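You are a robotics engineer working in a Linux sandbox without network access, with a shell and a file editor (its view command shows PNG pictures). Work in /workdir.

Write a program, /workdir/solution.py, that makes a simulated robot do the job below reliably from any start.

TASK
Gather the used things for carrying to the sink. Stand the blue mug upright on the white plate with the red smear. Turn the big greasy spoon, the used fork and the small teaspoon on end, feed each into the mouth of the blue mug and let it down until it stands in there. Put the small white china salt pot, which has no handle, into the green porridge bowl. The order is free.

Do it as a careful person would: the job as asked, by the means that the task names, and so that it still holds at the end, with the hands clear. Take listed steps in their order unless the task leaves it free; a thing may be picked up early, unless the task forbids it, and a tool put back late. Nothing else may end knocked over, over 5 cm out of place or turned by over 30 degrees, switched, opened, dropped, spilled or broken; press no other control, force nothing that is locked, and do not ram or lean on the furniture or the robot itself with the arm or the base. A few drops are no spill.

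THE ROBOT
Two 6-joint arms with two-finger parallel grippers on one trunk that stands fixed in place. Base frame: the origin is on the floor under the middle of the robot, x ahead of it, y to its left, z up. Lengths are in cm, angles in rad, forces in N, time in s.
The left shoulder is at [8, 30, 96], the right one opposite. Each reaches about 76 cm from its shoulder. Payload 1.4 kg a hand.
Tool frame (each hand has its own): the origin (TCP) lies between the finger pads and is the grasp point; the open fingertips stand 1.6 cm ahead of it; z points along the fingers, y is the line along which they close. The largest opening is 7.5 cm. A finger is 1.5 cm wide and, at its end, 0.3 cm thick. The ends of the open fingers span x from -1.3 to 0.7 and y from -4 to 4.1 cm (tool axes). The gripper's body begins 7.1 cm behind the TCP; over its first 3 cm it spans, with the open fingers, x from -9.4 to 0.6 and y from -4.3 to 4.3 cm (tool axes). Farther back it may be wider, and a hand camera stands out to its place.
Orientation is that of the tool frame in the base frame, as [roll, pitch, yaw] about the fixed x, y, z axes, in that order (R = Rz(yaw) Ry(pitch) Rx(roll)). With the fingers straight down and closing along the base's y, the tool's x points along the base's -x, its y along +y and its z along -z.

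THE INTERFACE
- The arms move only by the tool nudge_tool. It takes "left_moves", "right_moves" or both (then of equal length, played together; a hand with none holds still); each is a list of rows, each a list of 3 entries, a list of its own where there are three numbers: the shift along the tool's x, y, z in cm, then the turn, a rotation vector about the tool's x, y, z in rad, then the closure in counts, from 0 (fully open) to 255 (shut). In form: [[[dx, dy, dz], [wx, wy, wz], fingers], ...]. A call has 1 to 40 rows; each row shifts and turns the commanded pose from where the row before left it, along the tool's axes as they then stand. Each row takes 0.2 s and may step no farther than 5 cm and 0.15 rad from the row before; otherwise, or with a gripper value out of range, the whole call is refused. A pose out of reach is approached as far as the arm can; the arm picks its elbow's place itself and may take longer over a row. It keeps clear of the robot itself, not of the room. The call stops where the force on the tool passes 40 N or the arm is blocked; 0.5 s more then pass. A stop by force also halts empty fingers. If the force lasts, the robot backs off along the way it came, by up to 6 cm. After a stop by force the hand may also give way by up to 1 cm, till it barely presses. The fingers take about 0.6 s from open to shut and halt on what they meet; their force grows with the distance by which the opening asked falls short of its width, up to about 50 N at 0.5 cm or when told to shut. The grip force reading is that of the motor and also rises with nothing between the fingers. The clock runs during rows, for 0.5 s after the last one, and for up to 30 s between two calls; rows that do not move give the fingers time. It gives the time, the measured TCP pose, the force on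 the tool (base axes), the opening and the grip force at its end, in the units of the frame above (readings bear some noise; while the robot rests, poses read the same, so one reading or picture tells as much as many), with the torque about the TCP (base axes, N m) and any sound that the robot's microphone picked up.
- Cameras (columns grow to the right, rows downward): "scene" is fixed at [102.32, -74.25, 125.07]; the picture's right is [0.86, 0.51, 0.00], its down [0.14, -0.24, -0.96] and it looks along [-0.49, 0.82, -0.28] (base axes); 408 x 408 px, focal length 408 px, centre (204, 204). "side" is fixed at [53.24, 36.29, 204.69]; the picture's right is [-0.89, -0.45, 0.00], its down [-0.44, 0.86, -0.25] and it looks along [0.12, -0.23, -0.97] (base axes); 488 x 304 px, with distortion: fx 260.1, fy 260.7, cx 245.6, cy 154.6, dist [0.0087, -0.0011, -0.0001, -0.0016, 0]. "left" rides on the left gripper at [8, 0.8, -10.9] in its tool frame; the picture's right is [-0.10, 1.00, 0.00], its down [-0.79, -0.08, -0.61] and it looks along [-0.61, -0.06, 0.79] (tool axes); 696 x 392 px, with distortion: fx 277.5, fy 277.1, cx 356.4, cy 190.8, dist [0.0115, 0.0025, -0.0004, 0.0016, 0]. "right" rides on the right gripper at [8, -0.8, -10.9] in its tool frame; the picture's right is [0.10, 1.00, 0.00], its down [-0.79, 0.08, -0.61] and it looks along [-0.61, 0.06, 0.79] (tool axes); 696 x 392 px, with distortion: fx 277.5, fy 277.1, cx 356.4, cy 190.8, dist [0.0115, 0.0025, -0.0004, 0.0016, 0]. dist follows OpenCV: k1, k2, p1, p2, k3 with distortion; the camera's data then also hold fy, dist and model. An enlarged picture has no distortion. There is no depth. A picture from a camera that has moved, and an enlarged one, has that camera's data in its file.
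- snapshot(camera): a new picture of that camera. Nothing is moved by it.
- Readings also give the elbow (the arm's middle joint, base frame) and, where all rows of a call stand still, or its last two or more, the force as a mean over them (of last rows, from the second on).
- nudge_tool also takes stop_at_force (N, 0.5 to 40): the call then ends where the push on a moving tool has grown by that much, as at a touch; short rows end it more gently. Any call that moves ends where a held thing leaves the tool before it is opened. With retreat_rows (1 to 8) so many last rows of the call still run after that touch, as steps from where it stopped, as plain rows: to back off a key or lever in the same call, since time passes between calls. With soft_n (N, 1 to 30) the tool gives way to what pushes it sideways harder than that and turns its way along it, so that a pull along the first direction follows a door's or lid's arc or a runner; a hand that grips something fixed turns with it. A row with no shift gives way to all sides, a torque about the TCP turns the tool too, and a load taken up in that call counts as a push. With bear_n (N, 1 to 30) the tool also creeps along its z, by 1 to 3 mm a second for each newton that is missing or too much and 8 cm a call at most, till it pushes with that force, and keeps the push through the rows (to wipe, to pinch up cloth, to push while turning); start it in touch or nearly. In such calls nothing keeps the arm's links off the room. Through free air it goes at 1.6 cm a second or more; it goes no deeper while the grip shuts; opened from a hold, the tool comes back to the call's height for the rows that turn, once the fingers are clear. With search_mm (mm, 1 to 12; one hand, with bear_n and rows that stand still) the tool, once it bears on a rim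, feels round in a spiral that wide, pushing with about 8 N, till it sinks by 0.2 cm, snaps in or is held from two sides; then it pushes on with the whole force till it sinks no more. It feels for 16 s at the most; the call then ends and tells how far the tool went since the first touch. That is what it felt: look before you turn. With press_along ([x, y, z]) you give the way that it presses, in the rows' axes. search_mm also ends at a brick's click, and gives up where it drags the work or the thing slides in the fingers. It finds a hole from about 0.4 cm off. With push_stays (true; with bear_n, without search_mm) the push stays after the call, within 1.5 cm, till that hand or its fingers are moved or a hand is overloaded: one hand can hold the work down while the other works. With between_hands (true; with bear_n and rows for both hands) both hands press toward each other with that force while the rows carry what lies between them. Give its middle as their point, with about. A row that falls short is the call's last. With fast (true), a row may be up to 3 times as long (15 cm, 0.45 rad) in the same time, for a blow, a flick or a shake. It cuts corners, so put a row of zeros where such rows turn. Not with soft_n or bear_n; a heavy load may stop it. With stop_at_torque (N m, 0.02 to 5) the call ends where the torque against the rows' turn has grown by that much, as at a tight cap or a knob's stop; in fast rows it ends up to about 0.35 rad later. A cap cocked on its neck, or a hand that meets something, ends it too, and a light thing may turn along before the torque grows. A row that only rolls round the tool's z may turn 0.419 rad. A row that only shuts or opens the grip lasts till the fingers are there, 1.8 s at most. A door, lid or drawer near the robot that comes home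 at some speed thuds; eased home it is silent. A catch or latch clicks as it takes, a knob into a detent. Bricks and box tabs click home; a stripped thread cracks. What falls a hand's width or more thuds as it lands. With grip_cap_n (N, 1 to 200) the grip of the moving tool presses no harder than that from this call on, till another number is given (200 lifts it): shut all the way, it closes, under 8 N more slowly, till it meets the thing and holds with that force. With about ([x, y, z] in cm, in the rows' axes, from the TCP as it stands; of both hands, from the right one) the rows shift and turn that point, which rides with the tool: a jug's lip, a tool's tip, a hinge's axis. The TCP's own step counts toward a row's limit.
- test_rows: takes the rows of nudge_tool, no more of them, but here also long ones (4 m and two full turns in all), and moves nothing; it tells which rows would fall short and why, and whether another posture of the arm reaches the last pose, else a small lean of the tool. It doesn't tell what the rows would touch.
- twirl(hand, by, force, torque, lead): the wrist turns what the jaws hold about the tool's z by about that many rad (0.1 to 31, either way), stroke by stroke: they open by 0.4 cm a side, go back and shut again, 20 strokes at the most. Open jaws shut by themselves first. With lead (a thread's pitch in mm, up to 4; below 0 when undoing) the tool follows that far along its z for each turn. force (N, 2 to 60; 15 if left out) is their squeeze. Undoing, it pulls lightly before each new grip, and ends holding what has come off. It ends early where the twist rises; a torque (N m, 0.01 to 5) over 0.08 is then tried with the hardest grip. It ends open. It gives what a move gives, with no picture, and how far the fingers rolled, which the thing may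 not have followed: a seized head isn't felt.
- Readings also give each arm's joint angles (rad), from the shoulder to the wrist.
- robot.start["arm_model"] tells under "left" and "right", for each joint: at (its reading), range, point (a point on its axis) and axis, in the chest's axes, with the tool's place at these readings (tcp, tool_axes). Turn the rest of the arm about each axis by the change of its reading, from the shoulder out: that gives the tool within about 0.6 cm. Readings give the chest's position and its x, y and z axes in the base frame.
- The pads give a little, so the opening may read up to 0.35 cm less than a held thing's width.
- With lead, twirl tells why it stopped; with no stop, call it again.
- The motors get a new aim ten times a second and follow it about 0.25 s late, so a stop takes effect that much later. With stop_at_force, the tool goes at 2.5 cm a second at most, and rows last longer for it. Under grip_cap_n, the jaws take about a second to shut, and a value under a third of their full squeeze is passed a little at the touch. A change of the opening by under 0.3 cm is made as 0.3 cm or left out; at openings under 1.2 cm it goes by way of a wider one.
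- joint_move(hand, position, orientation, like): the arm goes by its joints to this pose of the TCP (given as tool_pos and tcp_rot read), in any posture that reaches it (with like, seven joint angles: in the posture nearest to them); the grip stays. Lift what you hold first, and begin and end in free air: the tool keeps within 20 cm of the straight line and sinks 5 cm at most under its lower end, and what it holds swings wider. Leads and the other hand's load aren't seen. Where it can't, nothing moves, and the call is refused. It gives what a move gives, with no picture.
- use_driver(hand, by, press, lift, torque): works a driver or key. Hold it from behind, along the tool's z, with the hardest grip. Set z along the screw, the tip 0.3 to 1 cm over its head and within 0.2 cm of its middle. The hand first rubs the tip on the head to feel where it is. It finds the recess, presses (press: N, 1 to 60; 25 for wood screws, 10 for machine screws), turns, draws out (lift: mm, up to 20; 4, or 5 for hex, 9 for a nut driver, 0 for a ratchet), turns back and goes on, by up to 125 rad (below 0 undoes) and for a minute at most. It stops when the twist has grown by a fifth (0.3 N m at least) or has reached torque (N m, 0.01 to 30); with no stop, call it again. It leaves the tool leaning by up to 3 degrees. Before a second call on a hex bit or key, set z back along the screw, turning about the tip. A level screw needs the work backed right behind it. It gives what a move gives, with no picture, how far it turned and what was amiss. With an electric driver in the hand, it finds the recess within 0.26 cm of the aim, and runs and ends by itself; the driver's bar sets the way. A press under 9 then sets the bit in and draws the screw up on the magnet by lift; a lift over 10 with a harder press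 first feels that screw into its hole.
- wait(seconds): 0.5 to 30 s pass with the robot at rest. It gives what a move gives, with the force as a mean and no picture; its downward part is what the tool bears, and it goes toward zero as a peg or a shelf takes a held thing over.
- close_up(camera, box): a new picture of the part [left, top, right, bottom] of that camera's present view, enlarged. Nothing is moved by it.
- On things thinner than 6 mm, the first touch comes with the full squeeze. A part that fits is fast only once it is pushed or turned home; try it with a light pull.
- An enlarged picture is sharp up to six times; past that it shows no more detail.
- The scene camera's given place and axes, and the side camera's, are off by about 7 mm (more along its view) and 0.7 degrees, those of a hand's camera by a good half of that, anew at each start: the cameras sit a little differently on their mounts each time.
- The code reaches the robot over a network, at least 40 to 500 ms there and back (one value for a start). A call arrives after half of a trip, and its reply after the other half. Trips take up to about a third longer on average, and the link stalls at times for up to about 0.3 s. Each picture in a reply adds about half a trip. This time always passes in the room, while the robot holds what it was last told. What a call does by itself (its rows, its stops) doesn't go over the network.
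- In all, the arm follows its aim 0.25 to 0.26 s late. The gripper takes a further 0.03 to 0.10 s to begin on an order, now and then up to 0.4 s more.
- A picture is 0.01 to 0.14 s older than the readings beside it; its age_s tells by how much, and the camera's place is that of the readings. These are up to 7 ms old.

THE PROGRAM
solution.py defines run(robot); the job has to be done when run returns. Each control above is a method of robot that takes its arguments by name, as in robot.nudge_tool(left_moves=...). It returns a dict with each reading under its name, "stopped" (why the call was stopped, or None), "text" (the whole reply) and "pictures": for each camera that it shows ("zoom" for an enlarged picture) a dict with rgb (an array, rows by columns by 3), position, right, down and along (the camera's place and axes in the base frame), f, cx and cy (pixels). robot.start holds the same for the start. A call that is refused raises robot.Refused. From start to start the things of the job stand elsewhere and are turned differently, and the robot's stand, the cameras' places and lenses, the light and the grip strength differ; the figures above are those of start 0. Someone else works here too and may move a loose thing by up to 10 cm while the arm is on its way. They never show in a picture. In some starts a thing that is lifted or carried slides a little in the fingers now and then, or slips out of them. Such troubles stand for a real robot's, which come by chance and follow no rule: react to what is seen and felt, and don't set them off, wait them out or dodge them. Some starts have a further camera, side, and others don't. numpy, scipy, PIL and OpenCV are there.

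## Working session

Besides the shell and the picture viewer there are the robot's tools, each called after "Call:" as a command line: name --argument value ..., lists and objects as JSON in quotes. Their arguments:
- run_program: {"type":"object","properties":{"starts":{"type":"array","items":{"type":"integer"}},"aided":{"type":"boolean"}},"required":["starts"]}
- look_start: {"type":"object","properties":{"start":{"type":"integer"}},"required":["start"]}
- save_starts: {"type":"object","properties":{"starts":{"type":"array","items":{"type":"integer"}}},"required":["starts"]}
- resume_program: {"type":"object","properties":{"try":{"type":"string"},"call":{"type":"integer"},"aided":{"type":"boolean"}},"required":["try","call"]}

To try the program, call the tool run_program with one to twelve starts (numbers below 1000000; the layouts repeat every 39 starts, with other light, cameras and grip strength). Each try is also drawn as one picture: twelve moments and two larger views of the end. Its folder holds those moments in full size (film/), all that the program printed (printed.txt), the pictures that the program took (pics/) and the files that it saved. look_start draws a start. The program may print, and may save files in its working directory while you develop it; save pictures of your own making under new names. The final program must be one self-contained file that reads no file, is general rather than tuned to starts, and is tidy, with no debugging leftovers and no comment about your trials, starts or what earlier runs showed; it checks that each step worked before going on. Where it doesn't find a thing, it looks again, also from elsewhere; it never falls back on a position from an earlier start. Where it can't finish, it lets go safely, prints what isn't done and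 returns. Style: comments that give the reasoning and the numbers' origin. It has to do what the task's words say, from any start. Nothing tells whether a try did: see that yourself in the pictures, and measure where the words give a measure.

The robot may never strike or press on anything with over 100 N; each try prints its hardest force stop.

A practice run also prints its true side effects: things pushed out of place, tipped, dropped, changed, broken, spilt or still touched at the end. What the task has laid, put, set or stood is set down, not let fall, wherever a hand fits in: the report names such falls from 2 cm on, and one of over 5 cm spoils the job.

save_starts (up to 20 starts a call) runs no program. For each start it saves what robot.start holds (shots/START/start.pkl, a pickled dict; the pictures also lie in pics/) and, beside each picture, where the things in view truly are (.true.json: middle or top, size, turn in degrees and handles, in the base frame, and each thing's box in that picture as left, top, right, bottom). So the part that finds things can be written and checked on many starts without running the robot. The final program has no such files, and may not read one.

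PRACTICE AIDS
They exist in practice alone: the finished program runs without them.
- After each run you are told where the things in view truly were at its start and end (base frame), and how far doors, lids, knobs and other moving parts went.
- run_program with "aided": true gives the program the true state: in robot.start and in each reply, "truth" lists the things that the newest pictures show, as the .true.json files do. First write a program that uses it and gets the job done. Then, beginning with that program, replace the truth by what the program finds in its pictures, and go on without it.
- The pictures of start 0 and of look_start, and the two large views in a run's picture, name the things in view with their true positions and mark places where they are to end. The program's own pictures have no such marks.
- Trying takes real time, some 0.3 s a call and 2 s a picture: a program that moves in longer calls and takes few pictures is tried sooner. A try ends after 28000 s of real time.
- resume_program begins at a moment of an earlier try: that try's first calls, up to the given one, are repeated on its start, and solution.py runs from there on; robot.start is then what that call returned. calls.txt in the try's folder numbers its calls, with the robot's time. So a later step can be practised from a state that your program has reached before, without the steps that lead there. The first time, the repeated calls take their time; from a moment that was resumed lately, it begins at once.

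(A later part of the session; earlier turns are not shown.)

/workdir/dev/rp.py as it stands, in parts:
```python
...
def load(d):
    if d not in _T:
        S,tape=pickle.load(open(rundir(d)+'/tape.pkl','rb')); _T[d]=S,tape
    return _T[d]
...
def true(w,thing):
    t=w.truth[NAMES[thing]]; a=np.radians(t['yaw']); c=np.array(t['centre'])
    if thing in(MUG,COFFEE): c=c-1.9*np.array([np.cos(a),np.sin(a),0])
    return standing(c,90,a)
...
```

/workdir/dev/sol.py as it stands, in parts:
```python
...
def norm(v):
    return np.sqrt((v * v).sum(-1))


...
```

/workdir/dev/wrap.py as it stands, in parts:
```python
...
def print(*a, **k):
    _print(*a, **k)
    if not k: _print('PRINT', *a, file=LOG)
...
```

```bash
cd /workdir; cat parts/40_things.py
```

```text
# --------------------------------------------------------------------------------------------
# The things, and finding them
# --------------------------------------------------------------------------------------------

class Vessel:
    """A round piece of china. Its origin is under its middle; a handle points along x.

    `side_tilt` is how far it leans when it lies on its side, given for those that are carried.
    """

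    def __init__(self, name, profile, wall, floor, colour, handle=False, side_tilt=0.0):
        self.name, self.profile, self.colour = name, np.array(profile, float), colour
        self.wall, self.floor, self.side_tilt = wall, floor, side_tilt
        self.radius, self.size = self.profile[:, 0].max(), self.profile.max()
        self.lip, self.height = self.profile[-1]
        self.hull = np.vstack([circle(r, z, 16) for r, z in profile])
        self.skin = np.vstack([circle(r, z, 48) for r, z in profile])
        self.bar = np.zeros((0, 3))
        if handle:
            self.bar = subdivide([[4.5, 0, 8.1], [5.9, 0, 7.7], [7.0, 0, 6.2], [7.2, 0, 4.8],
                                  [6.8, 0, 3.2], [5.7, 0, 2.0], [4.5, 0, 1.6]], 1.0)
        rings = np.vstack([circle(r - 0.8, max(z, 0.8), 12)[1:] for r, z in profile[::2]]
                          + [circle(self.lip - 0.8, self.height - 0.8, 12)[1:], self.bar])
        self.balls = np.c_[rings, np.full(len(rings), 0.8)]
        # Distances from the china, tabled by radius and height in steps of 0.1 cm.
        shell = subdivide([[0, floor], [np.interp(floor, *self.profile.T[::-1]), floor]], 0.05)
        shell = np.vstack([shell, subdivide(profile, 0.05), subdivide(self.profile - [wall, 0], 0.05)])
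        table = np.ones((200, 300), bool)
        table[(shell[:, 1] * 10).round().astype(int) + 50, (shell[:, 0] * 10).round().astype(int)] = False
        self.table = ndimage.distance_transform_edt(table) / 10

    def distance(self, points):
        rows = (points[..., 2] * 10 + 50.5).astype(int)
        columns = (norm(points[..., :2]) * 10 + 0.5).astype(int)
        distance = self.table[np.clip(rows, 0, 199), np.minimum(columns, 299)]
        if len(self.bar):
            distance = np.minimum(distance, ball_distance(points, self.balls[-len(self.bar):]))
        return distance

    def level_frame(self, pose):
        """Level axes at its middle. If it lies, x points to its mouth."""
        axis = pose.R[..., 2]
        return Pose(pose.p + self.height / 2 * axis, rot(2, bearing(axis)))

    def crossed_by(self, lines):
        """Whether lines of closely spaced points pass through the wall."""
        z = lines[..., 2]
        inside = norm(lines[..., :2]) < np.interp(z, *self.profile.T[::-1])
        return ((inside[:, 1:] != inside[:, :-1]) & (z[:, 1:] < self.height) & (z[:, 1:] > 0)).any(1)

    def outline(self, eye):
        """Silhouette and rim as seen from a point. All of the china is convex."""
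        lip = circle(self.lip, self.height - 0.1)
        if not self.wall:  # A plate's foot is hidden in its shadow.
            return segments(lip)
        towards, eye = rot(2, bearing(eye)), vec(norm(eye[:2]), 0, eye[2])
        rays = (self.skin - eye) @ rot(1, np.arctan2(-eye[0], self.height / 2 - eye[2]))
        flat = (100 * rays[:, :2] / rays[:, 2:]).astype(np.float32)
        corners = cv2.convexHull(flat, returnPoints=False)[:, 0]
        lines = [subdivide(self.skin[np.r_[corners, corners[0]]], 0.6)]
        if eye[2] > self.height + 0.1 * eye[0]:  # Seen from above, the near lip stands out too.
            inner = circle(self.lip - self.wall, self.height - 0.05)
            lines += [inner[:9], inner[28:]] + [lip[:8], lip[29:]] * (self.colour != "white")
        return segments(*lines) @ towards.T

    def colour_marks(self):
        """Rings of points, the way they face (outward, upward), a colour, and if it is wanted."""
        around = (circle(self.radius + 1.5, 0, 8), (0.6, 0.8), self.colour, False)
        if not self.wall:
            return [(circle(0.85 * self.lip, self.height - 0.3, 8), (0, 1), "white", True),
                    (circle(1.8, self.floor, 4), (0, 1), "red", True), around]
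        marks = [(circle(self.lip - self.wall - 0.1, self.height - 0.7, 8), (-0.95, 0.3), "white", True)]
        for z in (0.4 * self.height, 0.75 * self.height):
            low, r, high = np.interp([z - 0.5, z, z + 0.5], *self.profile.T[::-1])
            marks.append((circle(r, z, 8), (1, low - high), self.colour, True))
        return marks + [around]


class Cutlery:
    """A spoon or fork lying on its back. Its origin is under its middle, its head along x."""

    THICKNESS = 0.24

    def __init__(self, name, profile, scale=1.0, tines=0.0):
        # The profile gives, from the handle's end on: distance, half the width, height.
        profile = np.array(profile) * scale
        self.name, self.length = name, profile[-1, 0]
        self.size = self.length / 2
        self.profile = profile - [self.size, 0, 0]
        edge = subdivide(self.profile, 0.6 * scale)
        self.edges = segments(edge, edge[::-1] * [1, -1, 1], np.array([edge[0] * [1, -1, 1], edge[0]]))
        if tines:
            tine = edge[edge[:, 0] > self.size - tines]
            self.edges = np.vstack([self.edges] + [segments(tine * [1, y, 1]) for y in (0.33, -0.33)])
        self.hull, self.tip = np.vstack([edge, edge * [1, -1, 1]]), self.point([self.size])
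        edge = subdivide(self.profile, 0.9)
        centres = np.vstack([edge, edge * [1, -1, 1], edge[edge[:, 1] > 0.8] * [1, 0, 1]])
        self.balls = np.c_[centres, np.full(len(centres), 0.15)]

    def distance(self, points):
        return ball_distance(points, self.balls)

    def point(self, x):
        return vec(x, 0, np.interp(x, self.profile[:, 0], self.profile[:, 2]))

    def lying(self, place, yaw, flipped, ground):
        """Its pose on uneven ground, to within 0.5 cm. It bears on its handle's end and its head."""
        pose = standing(place, 0, yaw)
        feet = pose(self.point(np.array([-0.75, 0.6]) * self.size))
        low, high = ground(feet) + flipped * np.array([0.6, 1.8])
        slope = (high - low) / (1.35 * self.size)
        R = rot(1, -np.arctan(slope)) @ rot(0, np.pi * flipped)
        return pose * Pose((low + 0.75 * self.size * slope) * UP, R)

    def stood(self, u, way):
        """Poses in the mug, for points of the unit cube.

        The head slides to the wall and the handle rests on the rim, up to 1.3 rad off the way
        it leant when it was let go.
        """
        foot = vec(span(u[:, 0], -3.0, -0.8), span(u[:, 1], -1.5, 1.5), MUG.floor)
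        down = foot - vec(span(u[:, 2], 2.6, 3.5), 0, MUG.height)
        R = rot(2, bearing(down)) @ rot(1, np.arctan2(-down[:, 2], norm(down[:, :2])))
        pose = placed(R @ rot(0, span(u[:, 3], -4, 4)), [self.size, 0, 0.8], foot)
        return Pose(R=rot(2, way + span(u[:, 4], -1.3, 1.3))) * pose

    def outline(self, eye):
        """The near edge shows its lower side, the far edge its upper one."""
        near = np.tanh(self.edges[..., 1:2] * eye[1])
        return self.edges - near * np.sign(eye[2]) * self.THICKNESS / 2 * UP


class Fingers:
    """The edges of each open finger that its own camera sees: the pad's two, and the back's."""

    size = 4.0
    EDGES = ([[0.47, 3.78, 1.57], [-0.2, 3.78, 1.68], [-0.9, 3.77, 1.23], [-2.37, 3.74, -0.97],
              [-3.6, 3.75, -2.85]],
             [[0.51, 3.75, 1.35], [0.93, 3.75, -3.22], [1.18, 3.75, -5.89]],
             [[0.6, 4.01, 1.43], [0.6, 4.52, -1.3], [0.8, 5.33, -3.72], [1.0, 5.85, -5.56]])

    def outline(self, eye):
        return segments(*[subdivide(line, 0.2) * [1, side, 1] for line in self.EDGES for side in (1, -1)])


# Profiles give radius and height; `floor` is the height of the bottom inside.
MUG_PROFILE = [[3.3, 0], [3.75, 0.3], [3.88, 1.0], [3.88, 5.0], [3.88, 9.2], [3.85, 9.5]]
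MUG = Vessel("blue mug", MUG_PROFILE, 0.38, 0.7, "blue", handle=True, side_tilt=np.pi / 2)
COFFEE = Vessel("yellow mug", MUG_PROFILE, 0.38, 0.7, "yellow", handle=True)
PLATE = Vessel("plate", [[6.0, 0], [9.92, 2.0]], 0, 0.7, "white")
BOWL = Vessel("green bowl", [[3.5, 0], [5.0, 1.2], [6.3, 2.8], [7.1, 4.6], [7.45, 6.8]], 0.35, 0.8, "green")
POT = Vessel("salt pot", [[2.0, 0], [2.7, 0.3], [3.05, 0.9], [3.4, 2.6], [3.57, 4.0], [3.3, 5.5],
                          [2.65, 7.4]], 0.3, 0.5, "white", side_tilt=1.38)
SPOON_PROFILE = [[0, 0.25, 0.3], [0.3, 0.52, 0.27], [0.8, 0.62, 0.24], [2.2, 0.61, 0.2], [4.5, 0.56, 0.5],
                 [8.0, 0.42, 1.1], [11.5, 0.28, 1.65], [12.4, 0.33, 1.6], [12.9, 0.85, 1.45],
                 [13.6, 1.45, 1.35], [14.5, 1.83, 1.3], [15.6, 1.97, 1.3], [16.8, 1.8, 1.3],
                 [17.9, 1.3, 1.3], [18.6, 0.7, 1.3], [18.9, 0, 1.3]]
SPOON = Cutlery("big spoon", SPOON_PROFILE)
TEASPOON = Cutlery("teaspoon", SPOON_PROFILE, scale=14.0 / 18.9)
FORK = Cutlery("fork", [[0, 0.2, 0.3], [0.3, 0.48, 0.27], [0.8, 0.56, 0.24], [2.3, 0.55, 0.2],
                        [4.5, 0.5, 0.4], [8.0, 0.38, 0.9], [11.3, 0.25, 1.35], [12.0, 0.45, 1.25],
                        [13.0, 1.0, 0.95], [14.2, 1.25, 0.45], [15.3, 1.22, 0.2], [16.5, 1.18, 0.45],
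                        [18.0, 1.1, 1.2], [19.5, 1.05, 2.1]], tines=5.0)
VESSELS, CUTLERY = (PLATE, MUG, BOWL, POT, COFFEE), (TEASPOON, FORK, SPOON)


def colour_score(thing, poses, views):
    """The share of a vessel's marks that have the right colour, were it at each of the poses."""
    marks = thing.colour_marks()
    right, weight = np.zeros((2, len(marks), len(poses.p)))
    for view in views:
        tints = {name: tint(view.rgb, name).astype(np.float32) for name in {m[2] for m in marks}}
        near, free = np.flatnonzero(view.may_show(poses.p, thing.size)), view.free
        for k, (ring, (out, up), name, wanted) in enumerate(marks):
            normals = Pose(R=poses.R[near])(out * ring[1:] * [1, 1, 0] / ring[0, 0] + up * UP)
            points = poses[near](ring[1:])
            sight, uv = view.pose.p - points, view.project(points)
            facing = np.maximum((sight * normals).sum(-1) / norm(sight) - 0.1, 0) * sample(free, uv)
            has = sample(tints[name], uv)
            right[k, near] += (facing * (has if wanted else 1 - has)).sum(-1)
            weight[k, near] += facing.sum(-1)
    # Marks that are out of sight count as doubtful. One kind that is wrong spoils the whole.
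    return np.exp(np.log((right + 0.15) / (weight + 0.5)).mean(0))


def turn_to_handle(thing, pose, views):
    """Turns a mug about its axis till its handle has its colour. Over its own body that tells nothing."""
    if not len(thing.bar):
        return pose
    turned = pose * Pose(R=rot(2, np.radians(np.arange(0, 360, 4))))
    votes = np.zeros(len(turned.p))
    for view in views:
        body = np.zeros_like(view.free)
        corners = view.project(pose(thing.hull))
        if corners.min() > -1e4:
            cv2.fillConvexPoly(body, cv2.convexHull(corners.round().astype(np.int32)), 1)
            vote = (2 * tint(view.rgb, thing.colour) - 1.0) * view.free * (1 - body)
            votes += sample(vote.astype(np.float32), view.project(turned(thing.bar))).sum(-1)
    return turned[ndimage.gaussian_filter1d(votes, 1.5, mode="wrap").argmax()]


def find_vessel(thing, views, places, fallen=False):
    """Colour names the likely poses; the outline picks among them. Gives pose and score."""
    attitudes = [Pose(places)]
    if fallen and thing.side_tilt:
        attitudes += [placed(rot(2, yaw) @ rot(1, thing.side_tilt), thing.height / 2 * UP,
                             places + thing.radius * UP) for yaw in np.arange(8) * np.pi / 4]
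    colours = np.array([colour_score(thing, poses, views) for poses in attitudes])
    best, best_score = attitudes[0][colours[0].argmax()], 0.0
    for _ in range(24 + len(attitudes)):
        i, k = np.unravel_index(colours.argmax(), colours.shape)
        if colours[i, k] < 0.3 or best_score > 0.55 * colours[i, k] ** 0.5:  # No outline scores more.
            break
        colours[i, norm(places - places[k]) < 3.5] = 0
        pose = attitudes[i][k]
        pose, score = fit_outline(thing, pose, views, [2.2, 2.2, 0, 0, 0, 0.5 * pose.toppled],
                                  thing.level_frame(pose), finest=0.2)
        score *= colour_score(thing, pose[None], views)[0] ** 0.5
        if score > best_score:
            best, best_score = pose, score
    # A toppled thing may lie on the plate's slope.
    spread = np.r_[0.6, 0.6, best.toppled * np.array([0.8, 0, 0.15, 0.15])]
    best = turn_to_handle(thing, fit_outline(thing, best, views, spread, thing.level_frame(best))[0], views)
    return best, presence(thing, best, views) * colour_score(thing, best[None], views)[0] ** 0.5


def find_clutter(views, points):
    """The points that look coloured from all sides, and so lie in something such as a brush."""
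    seen = np.array([view.sees(points) for view in views])
    vivid = [sample(cv2.dilate(tint(view.rgb, "vivid").astype(np.float32), None), view.project(points))
             for view in views]
    points = points[(seen * vivid).sum(0) > 0.7 * np.maximum(seen.sum(0), 2)]
    return points[(cdist(points, points) < 2.5).sum(1) > 5]  # Lone ones are glints.


def ground_edges(views):
    """The views' edges, laid on the map at the height of a handle."""
    total, weight = np.zeros(MAP.shape[:2], np.complex64), np.zeros(MAP.shape[:2], np.float32)
    coarse = MAP[::4, ::4] + 0.8 * UP
    for view in views:
        # Steep, close views count most: the pieces are not flat, and their edges are fine.
        steepness = (view.pose.p[2] - COUNTER) / norm(coarse - view.pose.p)
        trust = view.sees(coarse) * steepness ** 3 * np.minimum(view.scale(coarse) / 9, 1) ** 2
        trust = cv2.resize(trust.astype(np.float32), MAP.shape[1::-1])
        field = view.field(0)
        rows, columns = np.nonzero(norm(field) * view.free > 0.15)
        strength = field[rows, columns, 0] + 1j * field[rows, columns, 1]
        way = np.exp(0.5j * np.angle(strength))
        spots = view.on_level(vec(columns, rows), COUNTER + 0.8)
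        steps = view.on_level(vec(columns + way.real, rows + way.imag), COUNTER + 0.8) - spots
        cells = map_cell(spots).round().astype(int)
        inside = ((cells >= 0) & (cells < MAP.shape[1::-1])).all(1)
        drawn = np.zeros_like(total)
        np.add.at(drawn, (cells[inside, 1], cells[inside, 0]),
                  (np.abs(strength) * np.minimum(norm(steps), 0.3) * np.exp(2j * bearing(steps)))[inside])
        total += trust * drawn
        weight += trust
    return total / np.maximum(weight, 0.3)


def cutlery_candidates(thing, edges, allowed, count=8):
    """The places and turns at which a piece's outline fits the map of edges best."""
    rows, columns = (np.flatnonzero(allowed.any(axis)) for axis in (1, 0))
    window = np.s_[max(rows[0] - 60, 0):rows[-1] + 60, max(columns[0] - 60, 0):columns[-1] + 60]
    shape = [fft.next_fast_len(n) for n in edges[window].shape]
    smooth = ndimage.gaussian_filter(edges[window], 1.0)
    spectrum = fft.fft2(smooth / (np.abs(smooth) + 0.1), shape)  # Faint edges count nearly in full.
    # A line that runs on past the ends is the worktop's front or a joint, and counts against.
    beyond = segments(*[subdivide([[way * (thing.size + 1), y, 0], [way * (thing.size + 5), y, 0]], 0.5)
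                        for way in (1, -1) for y in (0.3, -0.3)])
    weights = np.r_[np.ones(len(thing.edges)), np.full(len(beyond), -0.7 * len(thing.edges) / len(beyond))]
    best, turn = np.zeros((2, *shape))
    for yaw in np.radians(np.arange(0, 180, 3)):
        pieces = np.vstack([thing.edges, beyond]) @ rot(2, yaw).T
        cells = (pieces.mean(1) * MAP_SCALE).round().astype(int)
        template = np.zeros(shape, np.complex64)
        ways = bearing(pieces[:, 1] - pieces[:, 0])
        np.add.at(template, (cells[:, 0], cells[:, 1]), weights * np.exp(-2j * ways))
        # Mirroring the template through its middle turns the piece end for end.
        for angle, kernel in ((yaw + np.pi, fft.fft2(template)), (yaw, fft.fft2(template.conj()).conj())):
            response = fft.ifft2(spectrum * kernel).real
            turn[response > best] = angle
            best = np.maximum(best, response)
    places = MAP[window]
    best = best[:places.shape[0], :places.shape[1]] * allowed[window]
    found = []
    for _ in range(count):
        cell = np.unravel_index(best.argmax(), best.shape)
        found.append(standing(places[cell], COUNTER, turn[cell]))
        best[norm(places - places[cell]) < 2.5] = 0
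    return found


def likeness(thing, pose, views):
    """Like presence, but both sides of head and handle have to show, which no plain edge achieves."""
    total, share = np.zeros((2, 4))
    for outline, support, weight in best_supports(thing, pose, views):
        x, y, _ = outline.mean(1).T
        part = 2 * (x > 0.28 * thing.size) + (y > 0)
        total += weight * np.bincount(part, support, 4) / len(part)
        share += weight * np.bincount(part, minlength=4) / len(part)
    return np.exp(np.log(np.maximum(total / np.maximum(share, 0.05), 0.02)).mean())


def overlap(thing, pose, other, other_pose):
    """Whether a piece of cutlery and another thing would be in the same place."""
    return np.mean(other.distance((other_pose.inv() * pose)(thing.hull)) < 0.7) > 0.3


def find_cutlery(things, views, zones, taken, ground=None):
    """Pose and score of each piece that is found. Each spot goes to the piece that fits best.

    With `ground` given, a piece may also have fallen onto the plate, or landed face down.
    """
    edges, fits, found = ground_edges(views), [], {}
    taken = {other: pose for other, pose in taken.items() if not (ground and other is PLATE)}
    for thing in things:
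        for guess in [guess for zone in zones for guess in cutlery_candidates(thing, edges, zone)]:
            for yaw in guess.yaw + np.array([0, np.pi]):  # The flat map does not tell head from handle.
                starts = [standing(guess.p, COUNTER, yaw)]
                starts += [thing.lying(guess.p, yaw, flipped, ground) for flipped in (0, 1) if ground]
                for start in starts:
                    pose = fit_outline(thing, start, views, [1.6, 0.6, 0, 0, 0, 0.06], finest=0.15)[0]
                    fits.append((thing, pose, likeness(thing, pose, views)))
    for thing, pose, _ in sorted(fits, key=lambda fit: -fit[2]):
        if thing not in found and not any(overlap(thing, pose, *other) for other in taken.items()):
            pose = fit_outline(thing, pose, views, [0.4, 0.4, 0, 0, 0, 0.03])[0]
            for roll in (0.4, -0.4, 0) if ground else ():  # It may have come to rest on one side of its head.
                middle = pose * Pose(thing.point(0))
                rolled = middle * Pose(R=rot(0, roll)) * Pose(-thing.point(0))
                rolled = fit_outline(thing, rolled, views, [0.6, 0.4, 0.6, 0.3, 0.08, 0.04], middle)[0]
                pose = max(pose, rolled, key=lambda pose: likeness(thing, pose, views))
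            taken[thing], found[thing] = pose, (pose, likeness(thing, pose, views))
    return found
```

```bash
cd /workdir; cat dev/t_wide.py; cat dev/rp.py; cat dev/build.sh; cat dev/exp7.py; cat dev/wrap.py; ls runs | tail -30
```

```text
"""search on the recorded surveys; scores by zone"""
from rp import *
import rp, glob
FALLEN=len(sys.argv)>2
fv=rp.find_vessel; lk=rp.likeness; notes=[]
def fv2(thing,views,places,fallen=False):
    p,s=fv(thing,views,places,fallen); notes.append((thing,p,s)); return p,s
def lk2(thing,pose,views):
    s=lk(thing,pose,views); notes.append((thing,pose,s)); return s
rp.find_vessel=fv2; rp.likeness=lk2
for d in sorted(x[:-9] for x in glob.glob('/workdir/runs/0[12][67]_*/tape.pkl'))[int(sys.argv[1])::2]:
    c=min(int(f.split('_')[-1][:-4]) for f in glob.glob(d+'/ck_*.pkl')); w=job(d,c); goto(w,c); T=dict(w.truth)
    w.poses={}; w.missing=set(VESSELS+CUTLERY); notes.clear()
    vs=[view(w,n) for n in range(1,c+1) if entry(w,n)[0] in('snapshot','close_up')][len(w.cameras):]
    goto(w,c); t0=time.time()
    w.search(VESSELS+CUTLERY,vs,np.zeros(3),200,FALLEN)
    bad=[]; out=[]
    for t in VESSELS+CUTLERY:
        if NAMES[t] not in T: continue
        e=lambda p: norm((p.p-true(w,t).p)[:2])
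        if t not in w.poses: bad.append(t.name+' missing')
        elif e(w.poses[t])>1.6: bad.append('%s off %.1f'%(t.name,e(w.poses[t])))
        others=[true(w,x).p for x in CUTLERY if NAMES[x] in T] if t in CUTLERY else [true(w,t).p]
        far=lambda p: min(norm((p.p-o)[:2]) for o in others)>5
        g=lambda f: max([0]+[s for x,p,s in notes if x is t and f(p)])
        out.append('%s %02.0f/%02.0f/%02.0f'%(t.name[:2],100*g(lambda p:e(p)<3),100*g(lambda p:far(p) and w.off_stone(p.p)<7),100*g(lambda p:far(p) and w.off_stone(p.p)>=7)))
    sys.stdout.write('%s c%d %s %s %.0fs\n'%(d[-12:].replace('start',''),len(w.cameras),' '.join(out),bad or '',time.time()-t0)); sys.stdout.flush(); rp._T.clear()
"""offline replay from a checkpoint: at(d, n) gives a Job as at checkpoint <= n and the views since"""
import os,sys,glob,pickle,time
src=open('/workdir/dev/sol.py').read()+open('/workdir/dev/wrap.py').read().replace("open('log.txt', 'w', buffering=1)","open(os.devnull,'w')")
exec(compile(src,'sol.py','exec'))
np.set_printoptions(suppress=True,linewidth=200,precision=2)
_T={}
def rundir(d):
    return d if os.path.isdir(d) else glob.glob(f'/workdir/runs/{d}*')[0]
def load(d):
    if d not in _T:
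        S,tape=pickle.load(open(rundir(d)+'/tape.pkl','rb')); _T[d]=S,tape
    return _T[d]
def decoded(r):
    for p in r.get('pictures',{}).values():
        if p['rgb'].ndim<3: p['rgb']=cv2.imdecode(p['rgb'],cv2.IMREAD_COLOR)
    return r
class Player:
    class Refused(Exception): pass
    def __init__(s,S): s.start=S; s.next=None
    def snapshot(s,**k): return s.next
    def close_up(s,**k): return s.next
def job(d,n):
    cks=[int(f.split('_')[-1][:-4]) for f in glob.glob(rundir(d)+'/ck_*.pkl')]
    c=max([x for x in cks if x<=n] or [min(cks)])
    S,tape=load(d); P=Player(S); w=restore(P,rundir(d)+f'/ck_{c}.pkl'); w.link.robot=P; w.d=d
    return w
def entry(w,n):
    S,tape=load(w.d); return tape[n-1-S.get('offset',0)]
def goto(w,n):
    S,tape=load(w.d); w.truth={}
    for name,k,r in tape[:n-S.get('offset',0)]:
        if 't' in r: w.link.readings=r
        for t in r.get('truth') or []: w.truth[t['name']]=t
def view(w,n):
    goto(w,n); name,k,r=entry(w,n); w.link.robot.next=decoded(r)
    v=w.take({x.name:x for x in w.arms+w.cameras}[k['camera']],k.get('box')); v.index=n; return v
def true(w,thing):
    t=w.truth[NAMES[thing]]; a=np.radians(t['yaw']); c=np.array(t['centre'])
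    if thing in(MUG,COFFEE): c=c-1.9*np.array([np.cos(a),np.sin(a),0])
    return standing(c,90,a)
def draw(im,v,segs,col=(255,0,0),k=1):
    for a,b in v.project(segs):
        if abs(a).max()<5000 and abs(b).max()<5000: cv2.line(im,tuple(((a+.5)*k*16-8).astype(int)),tuple(((b+.5)*k*16-8).astype(int)),col,1,cv2.LINE_AA,4)
def overlay(v,items,k=1,mask=True):
    im=cv2.resize(v.rgb,None,fx=k,fy=k,interpolation=cv2.INTER_CUBIC)
    if mask:
        m=cv2.resize(v.free,None,fx=k,fy=k,interpolation=0); im[(m==0)&(cv2.dilate(m,np.ones((3,3)))>0)]=(255,0,255)
    for th,p,col in items:
        o=th.outline(p.inv()(v.pose.p[None])[0]); s=v.shows(th,p(o.mean(1))); draw(im,v,p(o[s].reshape(-1,3)).reshape(-1,2,3),col,k)
    return im
def sheet(ims,cols,name='m.png',h=392):
    ims=[cv2.resize(i,(int(i.shape[1]*h/i.shape[0]),h),interpolation=cv2.INTER_AREA) for i in ims]
    rows=[np.hstack(ims[i:i+cols]) for i in range(0,len(ims),cols)]; W=max(r.shape[1] for r in rows)
    cv2.imwrite('/workdir/dev/'+name,np.vstack([np.pad(r,((0,0),(0,W-r.shape[1]),(0,0))) for r in rows])[...,::-1])
#!/bin/bash
# build.sh [experiment file]: joins the parts; with an experiment, adds the recorder and it
cd /workdir
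cat parts/*.py > dev/sol.py
if [ -n "$1" ]; then cat parts/*.py dev/wrap.py dev/$1 > solution.py; else cp dev/sol.py solution.py; fi
log(os.getcwd())
def run(robot, f=run):
    global DROP
    if int(robot.start['pictures']['scene']['rgb'].sum()) % 2: DROP = ('side',)
    log('DROP', DROP); f(robot)


# ======== development wrapper ========
import pickle, time, traceback, os
LOG = open('log.txt', 'w', buffering=1)
np.set_printoptions(suppress=True, linewidth=200)
def log(*a):
    print(*[np.round(x, 2) if isinstance(x, (float, np.ndarray, np.floating)) else x for x in a], file=LOG)
class Recorder:
    def __init__(self, robot, drop=(), start=None, offset=0):
        self.robot, self.Refused, self.tape, self.truth, self.offset = robot, robot.Refused, [], {}, offset
        start = start or robot.start
        self.start = dict(start, offset=offset); self.start['pictures'] = {k: v for k, v in start['pictures'].items() if k not in drop}
        self.note(robot.start)
    def note(self, r):
        for t in r.get('truth') or []: self.truth[t['name']] = t
    def __getattr__(self, name):
        def call(**k):
            if len(self.tape) > 750: raise RuntimeError('call budget')
            try: r = getattr(self.robot, name)(**k)
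            except self.Refused as e:
                log('   REFUSED', name, e); self.tape.append((name, k, {})); raise
            self.tape.append((name, k, dict(r, pictures={c: dict(p, rgb=cv2.imencode('.png', p['rgb'])[1]) for c, p in r.get('pictures', {}).items()}))); self.note(r)
            odd = [l[:150] for l in r['text'].split('\n') if ':' not in l[:24] and 'joints allow' not in l and name == 'nudge_tool']
            if odd or r['stopped']: log('   !!', self.n(), r['stopped'], odd)
            return r
        return call
    def n(self): return len(self.tape) + self.offset
    def save(self):
        pickle.dump((self.start, self.tape), open('tape.pkl', 'wb'))
ALL = {t.name: t for t in VESSELS + CUTLERY}
NAMES = {MUG:'used mug',PLATE:'used side plate',BOWL:'porridge bowl',POT:'china salt pot',COFFEE:'mug of coffee',SPOON:'greasy spoon',FORK:'used fork',TEASPOON:'teaspoon'}
def ps(p): return '[%.2f %.2f %.2f y%.0f t%.1f]' % (*p.p, np.degrees(p.yaw), np.degrees(p.tilt))
def fmt(x):
    if isinstance(x, Pose): return ps(x) if x.p.ndim == 1 else 'poses'
    if hasattr(x, 'name'): return x.name
    if isinstance(x, type): return x.__name__
    if isinstance(x, (tuple, list)): return '(' + ' '.join(fmt(y) for y in x[:6]) + ')'
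    if isinstance(x, dict): return '{' + ' '.join(fmt(k) + ':' + fmt(v) for k, v in x.items()) + '}'
    if isinstance(x, (float, np.floating)): return '%.2f' % x
    if isinstance(x, np.ndarray): return str(np.round(x, 2)) if x.size < 10 else 'arr'
    if isinstance(x, View): return x.source.name[:2]
    if isinstance(x, (int, str, bool, np.bool_)) or x is None: return str(x)
    return type(x).__name__
DEPTH = [0]; REC = [None]
def traced(cls, *names, after=None):
    for name in names:
        def make(f, name):
            def g(self, *a, **k):
                d = '  ' * DEPTH[0]; DEPTH[0] += 1; n0 = REC[0].n()
                try: r = f(self, *a, **k)
                except Setback as e:
                    log(d + '%d %s%s SETBACK %s' % (n0, name, fmt(a), e)); raise
                finally: DEPTH[0] -= 1
                log(d + '%d-%d %s%s%s %s' % (n0, REC[0].n(), name, fmt(a), '' if r is None else ' -> ' + fmt(r), after(self, *a) if after else ''))
                return r
            return g
        if hasattr(cls, name): setattr(cls, name, make(getattr(cls, name), name))
def checkpoint(w, tag=''):
    skip = ('link', 'arms', 'cameras', 'places')
    def enc(x):
        if isinstance(x, Pose): return ('P', np.array(x.p), np.array(x.R))
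        if isinstance(x, (Vessel, Cutlery)): return ('T', x.name)
        if isinstance(x, type): return ('C', x.__name__)
        if isinstance(x, dict): return ('D', [(enc(k), enc(v)) for k, v in x.items()])
        if isinstance(x, (list, set)): return ('L' if isinstance(x, list) else 'S', [enc(v) for v in x])
        return ('V', x)
    st = dict(w=enc({k: v for k, v in vars(w).items() if k not in skip}), start=REC[0].start, n=REC[0].n(), readings={k: v for k, v in w.link.readings.items() if k != 'pictures'},
              src={s.name: enc({k: v for k, v in vars(s).items() if k not in ('link', 'overview')}) for s in w.arms + w.cameras})
    pickle.dump(st, open('ck_%d.pkl' % REC[0].n(), 'wb')); log('CHECKPOINT', REC[0].n(), tag)
def restore(robot, path):
    st = pickle.load(open(path, 'rb'))
    def dec(x):
        return {'P': lambda: Pose(x[1], x[2]), 'T': lambda: ALL[x[1]], 'C': lambda: globals()[x[1]], 'D': lambda: {dec(k): dec(v) for k, v in x[1]}, 'L': lambda: [dec(v) for v in x[1]], 'S': lambda: {dec(v) for v in x[1]}, 'V': lambda: x[1]}[x[0]]()
    REC[0] = rec = Recorder(robot, start=st['start'], offset=st['n']); w = Job(rec); vars(w).update(dec(st['w']))
    for s in w.arms + w.cameras: vars(s).update(dec(st['src'][s.name]))
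    w.link.readings = st['readings']
    return w
MID = {MUG: (1.9, 0, 4.72), COFFEE: (1.9, 0, 4.72), PLATE: (0, 0, 1), BOWL: (0, 0, 3.4), POT: (0, 0, 3.7), FORK: (0, 0, 1.1), SPOON: (0, 0, .9), TEASPOON: (0, 0, .7)}
def truth_of(thing, pose=None):
    t = REC[0].truth.get(NAMES[thing])
    if t and pose: return 'ERR %s y%s t%s' % ((pose(np.array([MID[thing]]))[0] - t['centre']).round(1), t['yaw'], t.get('tilt'))
    return '' if not t else 'TRUE %s y%s t%s' % (t['centre'], t['yaw'], t.get('tilt'))
traced(Arm, 'touch_down', after=lambda s, *a: 'at %s gap %.2f' % (ps(s.pose), s.gap))
traced(Arm, 'settle', after=lambda s, goal, *a: 'off %s %.1f' % ((s.pose.p - goal.p).round(2), np.degrees(norm((s.pose.inv() * goal).turn()))))
def _fim(self, thing, way, views, before=(), f=Job.find_in_mug):
    QUIET[0] = 1; f(self, thing, way, views, before); QUIET[0] = 0
    if thing in self.in_mug:
        p = self.poses[MUG] * self.in_mug[thing]; log('  ' * DEPTH[0] + 'in mug %.2f before %.2f' % (_presence0(thing, p, views), _presence0(thing, p, before)), truth_of(thing, p))
    else: log('NOT IN MUG', thing.name, truth_of(thing))
Job.find_in_mug = _fim; _presence0 = presence
traced(Job, 'plan_grasp', 'plan_draw', 'take_hold', 'draw_mug', 'finish', 'plan_slide', 'plan_rest', 'pick_up', 'put_in', 'lay_aside', 'seek', 'watch', 'withdraw', 'recover')
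traced(Job, 'plan_homing')
traced(Job, 'survey', after=lambda s: fmt(s.poses) + ' missing ' + fmt(list(s.missing)))
traced(Job, 'lower', after=lambda s, arm, *a: 'gap %.2f' % arm.gap)
LAST = [0]
def _presence(shape, pose, views, f=presence):
    LAST[0] = r = f(shape, pose, views)
    if not QUIET[0]: log('  ' * DEPTH[0] + 'presence', shape.name, ps(pose), r, ' '.join('%s:%.2f' % (v.source.name[:2], f(shape, pose, [v])) for v in views) if len(views) < 5 else '', truth_of(shape, pose))
    return r
presence = _presence; QUIET = [0]
traced(Job, 'measure_load', after=lambda s, arm, v: 'grasp p%s r%s gap %.2f' % (arm.grasp.p.round(2), np.degrees(arm.grasp.turn()).round(), arm.gap))
def _bring(self, thing, misses, f=Job.bring):
    checkpoint(self, thing.name); f(self, thing, misses)
    log('BROUGHT', thing.name, self.is_home(thing), 't', self.link.readings['t'], truth_of(thing), )
Job.bring = _bring
_print = print
def print(*a, **k):
    _print(*a, **k)
    if not k: _print('PRINT', *a, file=LOG)
_run = run
def run(robot):
    t0 = time.time()
    try:
        if RESUME: restore(robot, RESUME).work()
        else:
            REC[0] = Recorder(robot, drop=DROP); _run(REC[0])
    except Exception:
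        log(traceback.format_exc()); _print('CRASH')
    log('END', REC[0].n(), 'calls', time.time() - t0, 's real', time.process_time(), 's cpu'); REC[0].save()
RESUME, DROP = None, ()
020_start42
021_start42
022_start116
023_start90
024_start90
025_start90
026_start117
026_start120
026_start122
026_start125
026_start126
026_start131
026_start133
026_start137
026_start138
026_start140
026_start142
026_start144
027_start129
027_start145
027_start147
027_start148
027_start150
027_start151
027_start152
027_start153
027_start154
027_start155
027_start156
027_start159
```

```bash
cd /workdir; cat parts/30_view.py
```

```text
# --------------------------------------------------------------------------------------------
# Pictures, and fitting outlines to them
# --------------------------------------------------------------------------------------------

def blur(image, sigma):
    return cv2.GaussianBlur(image, (0, 0), sigma)


def sample(image, uv):
    """Image values at any points; zero outside."""
    flat = np.asarray(uv, np.float32).reshape(-1, 2)
    table = np.pad(flat, ((0, 256 - len(flat) % 256), (0, 0))).reshape(-1, 256, 2)
    values = cv2.remap(image, table, None, cv2.INTER_LINEAR).reshape((-1,) + image.shape[2:])
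    return values[:len(flat)].reshape(uv.shape[:-1] + image.shape[2:])


def slopes(image):
    return cv2.Sobel(image, -1, 1, 0, scale=0.125), cv2.Sobel(image, -1, 0, 1, scale=0.125)


def edge_field(image):
    """Sharp edges as strength (0 to 1) times cos and sin of twice their direction.

    Steel mirrors whatever is around it, so only its outline is dependable. The stone's
    speckles and its glare are soft: their slope survives a blur, and is taken off. What is
    left of them points every way and so averages to nothing along an outline.
    """
    image = 16 * np.sqrt(image.astype(np.float32))  # Evens out contrast in light and shade.
    gx, gy = slopes(blur(image, 0.6))
    field = np.dstack([(gy * gy - gx * gx).mean(2), -2 * (gx * gy).mean(2)])
    fine = np.sqrt(norm(field)) + 1e-3
    gx, gy = slopes(blur(image, 2.0))
    sharp = np.maximum(fine - 1.2 * np.sqrt((gx * gx + gy * gy).mean(2)), 0)
    grain = 1.5 + 2 * np.percentile(sharp[::3, ::3], 70)
    return field * (sharp ** 2 / (sharp ** 2 + grain ** 2) / fine ** 2)[..., None]


def tint(rgb, name):
    """Whether colours are of a kind. The limits are wide, as each camera has its own cast."""
    r, g, b = np.moveaxis(rgb.astype(np.float32), -1, 0)
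    top, low = np.maximum(np.maximum(r, g), b), np.minimum(np.minimum(r, g), b)
    if name == "blue":
        return (b > 1.8 * r + 10) & (b > 1.25 * g)
    if name == "green":
        return (g > 1.45 * r + 6) & (g > 1.08 * b)
    if name == "yellow":
        return (np.minimum(r, g) > 1.5 * b + 15) & (g > 0.75 * r)
    if name == "red":
        return (r > 1.08 * g) & (r > 1.05 * b) & (g > 50)
    if name == "vivid":
        return (top > 80) & (top > 1.6 * low)
    return (top > 85) & (top < 1.55 * low)  # White china, in light or shade.


class View:
    """A picture, undistorted, and how deep one can see at each pixel before the robot is in the way."""

    def __init__(self, source, picture):
        self.source, self.given, self.rgb = source, picture_pose(picture), picture["rgb"]
        self.focal = np.array([picture["f"], picture.get("fy", picture["f"])])
        self.centre = np.array([picture["cx"], picture["cy"]]) - 0.5
        self.depth = np.full(self.rgb.shape[:2], 1000, np.float32)
        if "dist" in picture:
            lens = np.r_[np.c_[np.diag(self.focal), self.centre], [[0, 0, 1]]]
            self.rgb, self.depth = (cv2.undistort(image, lens, np.array(picture["dist"], float))
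                                    for image in (self.rgb, self.depth))
        self.depth = cv2.erode(self.depth, np.ones((7, 7)), borderValue=0)
        self.vessels = {}  # Where china stood when the picture was taken; it hides things too.
        self.fields = {}
        self.doubt = 0.5  # How far the view may be off sideways, as the working hand has it.
        self.locate()

    @property
    def free(self):
        return (self.depth > 500).astype(np.uint8)

    def locate(self):
        self.pose = self.source.camera_pose(self.given)

    def project(self, points):
        local = (points - self.pose.p) @ self.pose.R
        uv = local[..., :2] / np.maximum(local[..., 2:], 0.5) * self.focal + self.centre
        return np.where(local[..., 2:] > 0.5, uv, -1e4)

    def rays(self, uv):
        flat = (uv - self.centre) / self.focal
        return vec(flat[..., 0], flat[..., 1], 1)

    def on_level(self, uv, z):
        rays = self.rays(uv) @ self.pose.R.T
        return self.pose.p + rays * (z - self.pose.p[2]) / np.minimum(rays[..., 2:], -1e-3)

    def scale(self, point):
        """Pixels to the centimetre at a point."""
        return self.focal[0] / np.maximum((point - self.pose.p) @ self.pose.R[:, 2], 0.5)

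    def may_show(self, points, radius):
        half = np.array(self.rgb.shape[1::-1]) / 2
        return (np.abs(self.project(points) - half) - half).max(-1) < 2 * radius * self.scale(points)

    def sees(self, points):
        depth = (points - self.pose.p) @ self.pose.R[:, 2]
        return sample(self.depth, self.project(points)) > np.maximum(depth, 1)

    def shows(self, thing, points):
        """Like `sees`, but minds the walls of vessels other than the thing itself."""
        way = self.pose.p - points
        shares = np.minimum(np.arange(0, 45, 0.7) / norm(way)[:, None], 1)
        rays = points[:, None] + way[:, None] * shares[..., None]
        seen = self.sees(points)
        for vessel, pose in self.vessels.items():
            if vessel is not thing:
                seen &= ~vessel.crossed_by(pose.inv()(rays))
        return seen

    def hide_hull(self, points, pad):
        uv = np.clip(self.project(points), -1e4, 1e4)
        if uv.min() > -1e4:
            hull = cv2.convexHull(uv.round().astype(np.int32))
            cv2.fillConvexPoly(self.depth, hull, 0)
            cv2.polylines(self.depth, [hull], True, 0, 2 * pad)

    def hide_balls(self, balls):
        drawn, scales = np.full_like(self.depth, 1000), self.scale(balls[:, :3])
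        for k in np.argsort(scales):
            uv, size = self.project(balls[k, :3]), scales[k] * (1.1 * balls[k, 3] + 0.45)
            if np.abs(uv).max() < 3000 and size < 400:
                cv2.circle(drawn, uv.round().astype(int).tolist(), int(size), self.focal[0] / scales[k], -1)
        self.depth = np.minimum(self.depth, drawn)

    def field(self, level):
        """The edge field, widened about twofold at each level for a wider capture."""
        if level not in self.fields:
            if level == 0:
                self.fields[0] = edge_field(self.rgb) * (self.depth > 0)[..., None]
            else:
                self.fields[level] = blur(self.field(0), 0.7 * 2 ** level) * 1.7 ** level
        return self.fields[level]

    def support(self, outline, poses, reach=0.0):
        """How well each piece of an outline lies on an edge, for each of the poses."""
        ends = self.project(poses(outline.reshape(-1, 3))).astype(np.float32)
        first, second = ends[..., 0::2, :], ends[..., 1::2, :]
        dx, dy = np.moveaxis(second - first, -1, 0)
        pixels = reach * self.scale(poses.p.reshape(-1, 3)[0])
        field = sample(self.field(int(np.clip(np.log2(pixels + 1e-3), 0, 4))), (first + second) / 2)
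        return (field[..., 0] * (dx * dx - dy * dy) + field[..., 1] * 2 * dx * dy) / (
            dx * dx + dy * dy + 1e-6)


def fit_outline(shape, pose, views, spread, frame=None, finest=0.05):
    """Moves a shape till its outline lies on the views' edges. Gives the pose and its score.

    `spread` says how far to search: three shifts and three turns in `frame`, which is the
    shape's own if not given. Each round tries a cloud of poses on edges that are widened to
    match, then halves the cloud. Where the views leave a choice, the smaller move wins.
    """
    spread, frame = np.asarray(spread, float), frame or pose
    lever = np.r_[1, 1, 1, [shape.size + norm(pose.p - frame.p)] * 3]
    count = min(50 * 2 ** np.count_nonzero(spread), 1000)
    move, reach = np.zeros(6), (spread * lever).max()
    while True:
        moves = move + RANDOM.uniform(-1, 1, (count, 6)) * np.minimum(spread, reach / lever)
        moves[0] = move
        poses = frame * Pose.of(moves) * (frame.inv() * pose)
        scores = score_outline(shape, poses, views, reach / 4)
        best = (scores - 0.015 * norm(moves / (spread + 1e-9)) ** 2).argmax()
        move, reach = moves[best], 0.55 * reach
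        if reach < finest:
            return poses[best], score_outline(shape, poses[[best]], views, finest / 2)[0]


def sightings(shape, pose, views):
    """For each view that shows a shape: the pieces of outline in sight, and their weight.

    Views with more detail count for more, and so do near ones, as their errors matter less.
    """
    for view in views:
        scale = view.scale(pose.p)
        if view.may_show(pose.p, shape.size):
            outline = shape.outline(pose.inv()(view.pose.p[None])[0])
            seen = view.shows(shape, pose(outline.mean(1)))
            if seen.mean() > 0.15:
                nearness = 80 / (40 + norm(view.pose.p - pose.p))
                yield view, outline[seen], min(scale / 10, 1.5) ** 2 * nearness * seen.mean()


def weighted(scores, weights):
    """A mean in which too little in sight counts against."""
    return sum(score * weight for score, weight in zip(scores, weights)) / max(sum(weights), 0.4)


def score_outline(shape, poses, views, reach=0.0):
    """Mean support over all that the views show of a shape near the first of the poses."""
    seen = list(sightings(shape, poses[0], views))
    return np.zeros(len(poses.p)) + weighted(
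        [view.support(outline, poses, reach).mean(-1) for view, outline, _ in seen], [s[2] for s in seen])


def best_supports(shape, pose, views):
    """Outline, support and weight by view. Each may be off by the 0.35 cm that calibration leaves."""
    steps = np.linspace(-0.35, 0.35, 15)
    nudges = vec(*grid(steps, steps), 0)
    for view, outline, weight in sightings(shape, pose, views):
        support = view.support(outline, pose.shifted(nudges @ view.pose.R.T))
        yield outline, support[support.mean(-1).argmax()], weight


def presence(shape, pose, views):
    """How clearly the views show a shape at a pose."""
    seen = list(best_supports(shape, pose, views))
    return weighted([support.mean() for _, support, _ in seen], [weight for _, _, weight in seen])


def track(shape, pose, views, spread, frame=None):
    """Fits a shape to a few views, and shifts these till they agree about it.

    Calibration can leave a view 1 cm off. A fit to such views would be blurred, or would turn
    the shape to please them all. So each view has its own say on where the shape is, across its
    line of sight, and they are weighed by how clear and how trusted they are.
    """
    pose = fit_outline(shape, pose, views, spread, frame, finest=0.3)[0]
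    for width in (1.2, 0.4):
        steps = np.linspace(-width, width, 31)
        nudges, says = vec(*grid(steps, steps), 0), []
        for view, outline, weight in sightings(shape, pose, views):
            shifts = nudges @ view.pose.R.T
            scores = view.support(outline, pose.shifted(shifts), width / 15).mean(-1)
            scores = scores - 0.06 * norm(nudges) ** 2
            across = np.eye(3) - np.outer(view.pose.R[:, 2], view.pose.R[:, 2])
            trust = min(weight, 1) * (scores.max() / view.doubt) ** 2
            says.append((view, across, shifts[scores.argmax()], trust))
        mean = np.linalg.solve(0.1 * np.eye(3) + sum(trust * across for _, across, _, trust in says),
                               np.zeros(3) + sum(trust * shift for _, _, shift, trust in says))
        for view, across, shift, _ in says:
            view.pose = view.pose.shifted(across @ mean - shift)
        pose = fit_outline(shape, pose.shifted(mean), views, width / 2 * np.array(spread), frame)[0]
    return pose, presence(shape, pose, views)


# --------------------------------------------------------------------------------------------
# Calibration on the stone's speckles
# --------------------------------------------------------------------------------------------

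MAP_SCALE = 4  # Cells to the centimetre; a speckle is about 1 cm wide.
MAP_CORNER = np.array([-5.0, -110.0])  # The map holds all that the arms can reach.
MAP = np.dstack([np.mgrid[0:100 * MAP_SCALE, 0:220 * MAP_SCALE].transpose(1, 2, 0) / MAP_SCALE
                 + MAP_CORNER, np.full((100 * MAP_SCALE, 220 * MAP_SCALE), COUNTER)])


def map_cell(points):
    """Column and row in the map."""
    return (points[..., 1::-1] - MAP_CORNER[::-1]) * MAP_SCALE


class Sheet:
    """Views from one place, laid flat on the worktop's plane and reduced to speckle contrast."""

    def __init__(self, views):
        self.view, self.pose = views[0], views[0].pose
        grey, self.valid = np.zeros(MAP.shape[:2], np.float32), np.zeros(MAP.shape[:2], bool)
        away = norm(MAP - self.pose.p)
        for view in views:
            uv = view.project(MAP)
            # Speckles need about 2.5 px/cm along the direction in which they are foreshortened.
            good = view.sees(MAP) & (
                view.scale(MAP) * (self.pose.p[2] - COUNTER) > 2.5 * away)
            flat = sample(blur(np.sqrt(view.rgb.mean(2, dtype=np.float32)), 1.0), uv)
            grey[good], self.valid = flat[good], self.valid | good
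        inside = self.valid.astype(np.float32)
        band = blur(grey, 0.8) / (blur(inside, 0.8) + 1e-3) - blur(grey, 4) / (blur(inside, 4) + 1e-3)
        band *= inside
        self.contrast = band / np.sqrt(blur(band * band, 6) + 0.02)


def match_sheets(a, b, reach):
    """Spots of the stone that both sheets show, as rays of their cameras; None if too few."""
    half, reach = 9, int(reach * MAP_SCALE)  # Patches of 4.5 cm hold a dozen speckles.
    both = cv2.erode((a.valid & b.valid).astype(np.uint8), np.ones((2 * half + 1,) * 2))
    edge = half + reach
    cells = np.argwhere(both[edge:-edge:7, edge:-edge:7]) * 7 + edge
    found = []
    for i, j in cells[RANDOM.permutation(len(cells))[:350]]:
        fit = cv2.matchTemplate(b.contrast[i - edge:i + edge + 1, j - edge:j + edge + 1],
                                a.contrast[i - half:i + half + 1, j - half:j + half + 1],
                                cv2.TM_CCOEFF_NORMED)
        k, m = np.unravel_index(fit.argmax(), fit.shape)
        if fit[k, m] > 0.6 and 0 < min(k, m) and max(k, m) < 2 * reach:
            around = np.array([fit[k - 1:k + 2, m], fit[k, m - 1:m + 2]])
            curve = around @ [-1, 2, -1]
            if curve.min() > 0.03:  # A straight edge fits anywhere along itself.
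                peak = [k - reach, m - reach] + (around[:, 2] - around[:, 0]) / (2 * curve)
                found.append([MAP[i, j, :2], MAP[i, j, :2] + peak / MAP_SCALE])
    if len(found) < 20:
        return None
    found = np.array(found)
    agree = cv2.findHomography(found[:, 0], found[:, 1], cv2.RANSAC, 0.25)[1]
    if agree is None or agree.sum() < max(20, 0.25 * len(found)):
        return None
    found = standing(found[agree[:, 0] > 0][:40]).p
    return [(sheet.view, sheet.pose.inv()(found[:, side])) for side, sheet in enumerate((a, b))]


def calibrate(groups):
    """Fits the errors of arms and cameras so that all views agree about the stone.

    Each group holds the views from one place. The first round has to catch errors of several
    degrees; the later ones match more exactly, on sheets that are by then nearly aligned.
    Gives the matched spots, which are sure to be bare worktop.
    """
    sources = list({group[0].source.name: group[0].source for group in groups}.values())
    sizes = np.concatenate([source.ERROR_SIZE for source in sources])
    cuts = np.cumsum([len(source.ERROR_SIZE) for source in sources])[:-1]

    def spots(errors):
        for source, error in zip(sources, np.split(errors * sizes, cuts)):
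            source.set_error(error)
        for group in groups:
            group[0].locate()
        sides = []
        for side in zip(*matches):
            eyes = np.concatenate([np.broadcast_to(v.pose.p, rays.shape) for v, rays in side])
            ways = np.concatenate([rays @ v.pose.R.T for v, rays in side])
            sides.append(eyes + ways * (COUNTER - eyes[:, 2:]) / ways[:, 2:])
        return sides

    def misfit(errors):
        # The model is good to some 0.1 cm, and spots of one pair of views err together,
        # hence the larger unit. The root softens wrong matches.
        first, second = spots(errors)
        off = (first - second)[:, :2] / 0.35
        return np.r_[(off / (1 + norm(off)[:, None] ** 2) ** 0.25).ravel(), errors]

    errors = np.concatenate([source.error for source in sources]) / sizes
    for reach in (6.0, 3.0, 1.0):
        sheets = [Sheet(group) for group in groups]
        coarse = np.array([sheet.valid[::8, ::8].ravel() for sheet in sheets], np.float32)
        overlap = coarse @ coarse.T - np.diag(coarse.sum(1))
        pairs = {(max(i, j), min(i, j)) for i, row in enumerate(overlap)
                 for j in np.argsort(-row)[:5] if row[j] > 40}
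        matches = [match_sheets(sheets[i], sheets[j], reach) for i, j in sorted(pairs)]
        matches = [match for match in matches if match]
        if len(matches) < 3:
            raise Setback("the cameras cannot be matched on the worktop")
        errors = least_squares(misfit, errors, max_nfev=12).x
        stone = spots(errors)
        for group in groups:
            for view in group:
                view.locate()
    return stone[0][norm(stone[0] - stone[1]) < 0.3]
```

```bash
cd /workdir; cat dev/sub.py; ls shots | tr '\n' ' '; python3 - <<'E'
import json,glob,numpy as np
D={}
for s in range(39):
    T={}
    for f in glob.glob(f'/workdir/shots/{s}/pics/*.true.json'):
        j=json.load(open(f)); 
        for t in (j if isinstance(j,list) else j.get('things',j.get('truth',[]))): T[t['name']]=t
    if 'used side plate' not in T: print(s,'no plate',list(T)[:3]); continue
    p=np.array(T['used side plate']['centre'])
    for n in ('used mug','porridge bowl','china salt pot','mug of coffee','greasy spoon','used fork','teaspoon'):
        if n in T:
            c=np.array(T[n]['centre']); r=min(np.hypot(c[0]-8,c[1]-30),np.hypot(c[0]-8,c[1]+30))
            D.setdefault(n,[]).append((np.linalg.norm((c-p)[:2]),r))
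for n,v in D.items():
    v=np.array(v); print(n,len(v),v.min(0).round(),v.max(0).round())
E
```

```text
def sub(f,a,b):
    f='/workdir/parts/'+f; s=open(f).read(); assert s.count(a)==1,(f,a,s.count(a)); open(f,'w').write(s.replace(a,b))

def cut(f,a,b,new):
    f='/workdir/parts/'+f; s=open(f).read(); assert s.count(a)==1,(a,s.count(a)); i=s.index(a); j=s.index(b,i) if b else len(s); open(f,'w').write(s[:i]+new+s[j:])
0 1 10 1000 11 12 123456 13 14 16 17 18 2 20 20011 21 22 23 24 25 26 27 2718 28 29 3 30 31 314 32 33 34 35 36 37 38 4 5 500001 5003 6 7 777777 8 9 99999 999998 15 no plate []
19 no plate []
used mug 37 [22. 53.] [44. 75.]
porridge bowl 37 [30. 54.] [44. 74.]
china salt pot 37 [23. 27.] [44. 61.]
mug of coffee 13 [20. 52.] [23. 72.]
greasy spoon 37 [15. 25.] [30. 56.]
used fork 37 [13. 31.] [30. 55.]
teaspoon 37 [17. 28.] [40. 53.]
```

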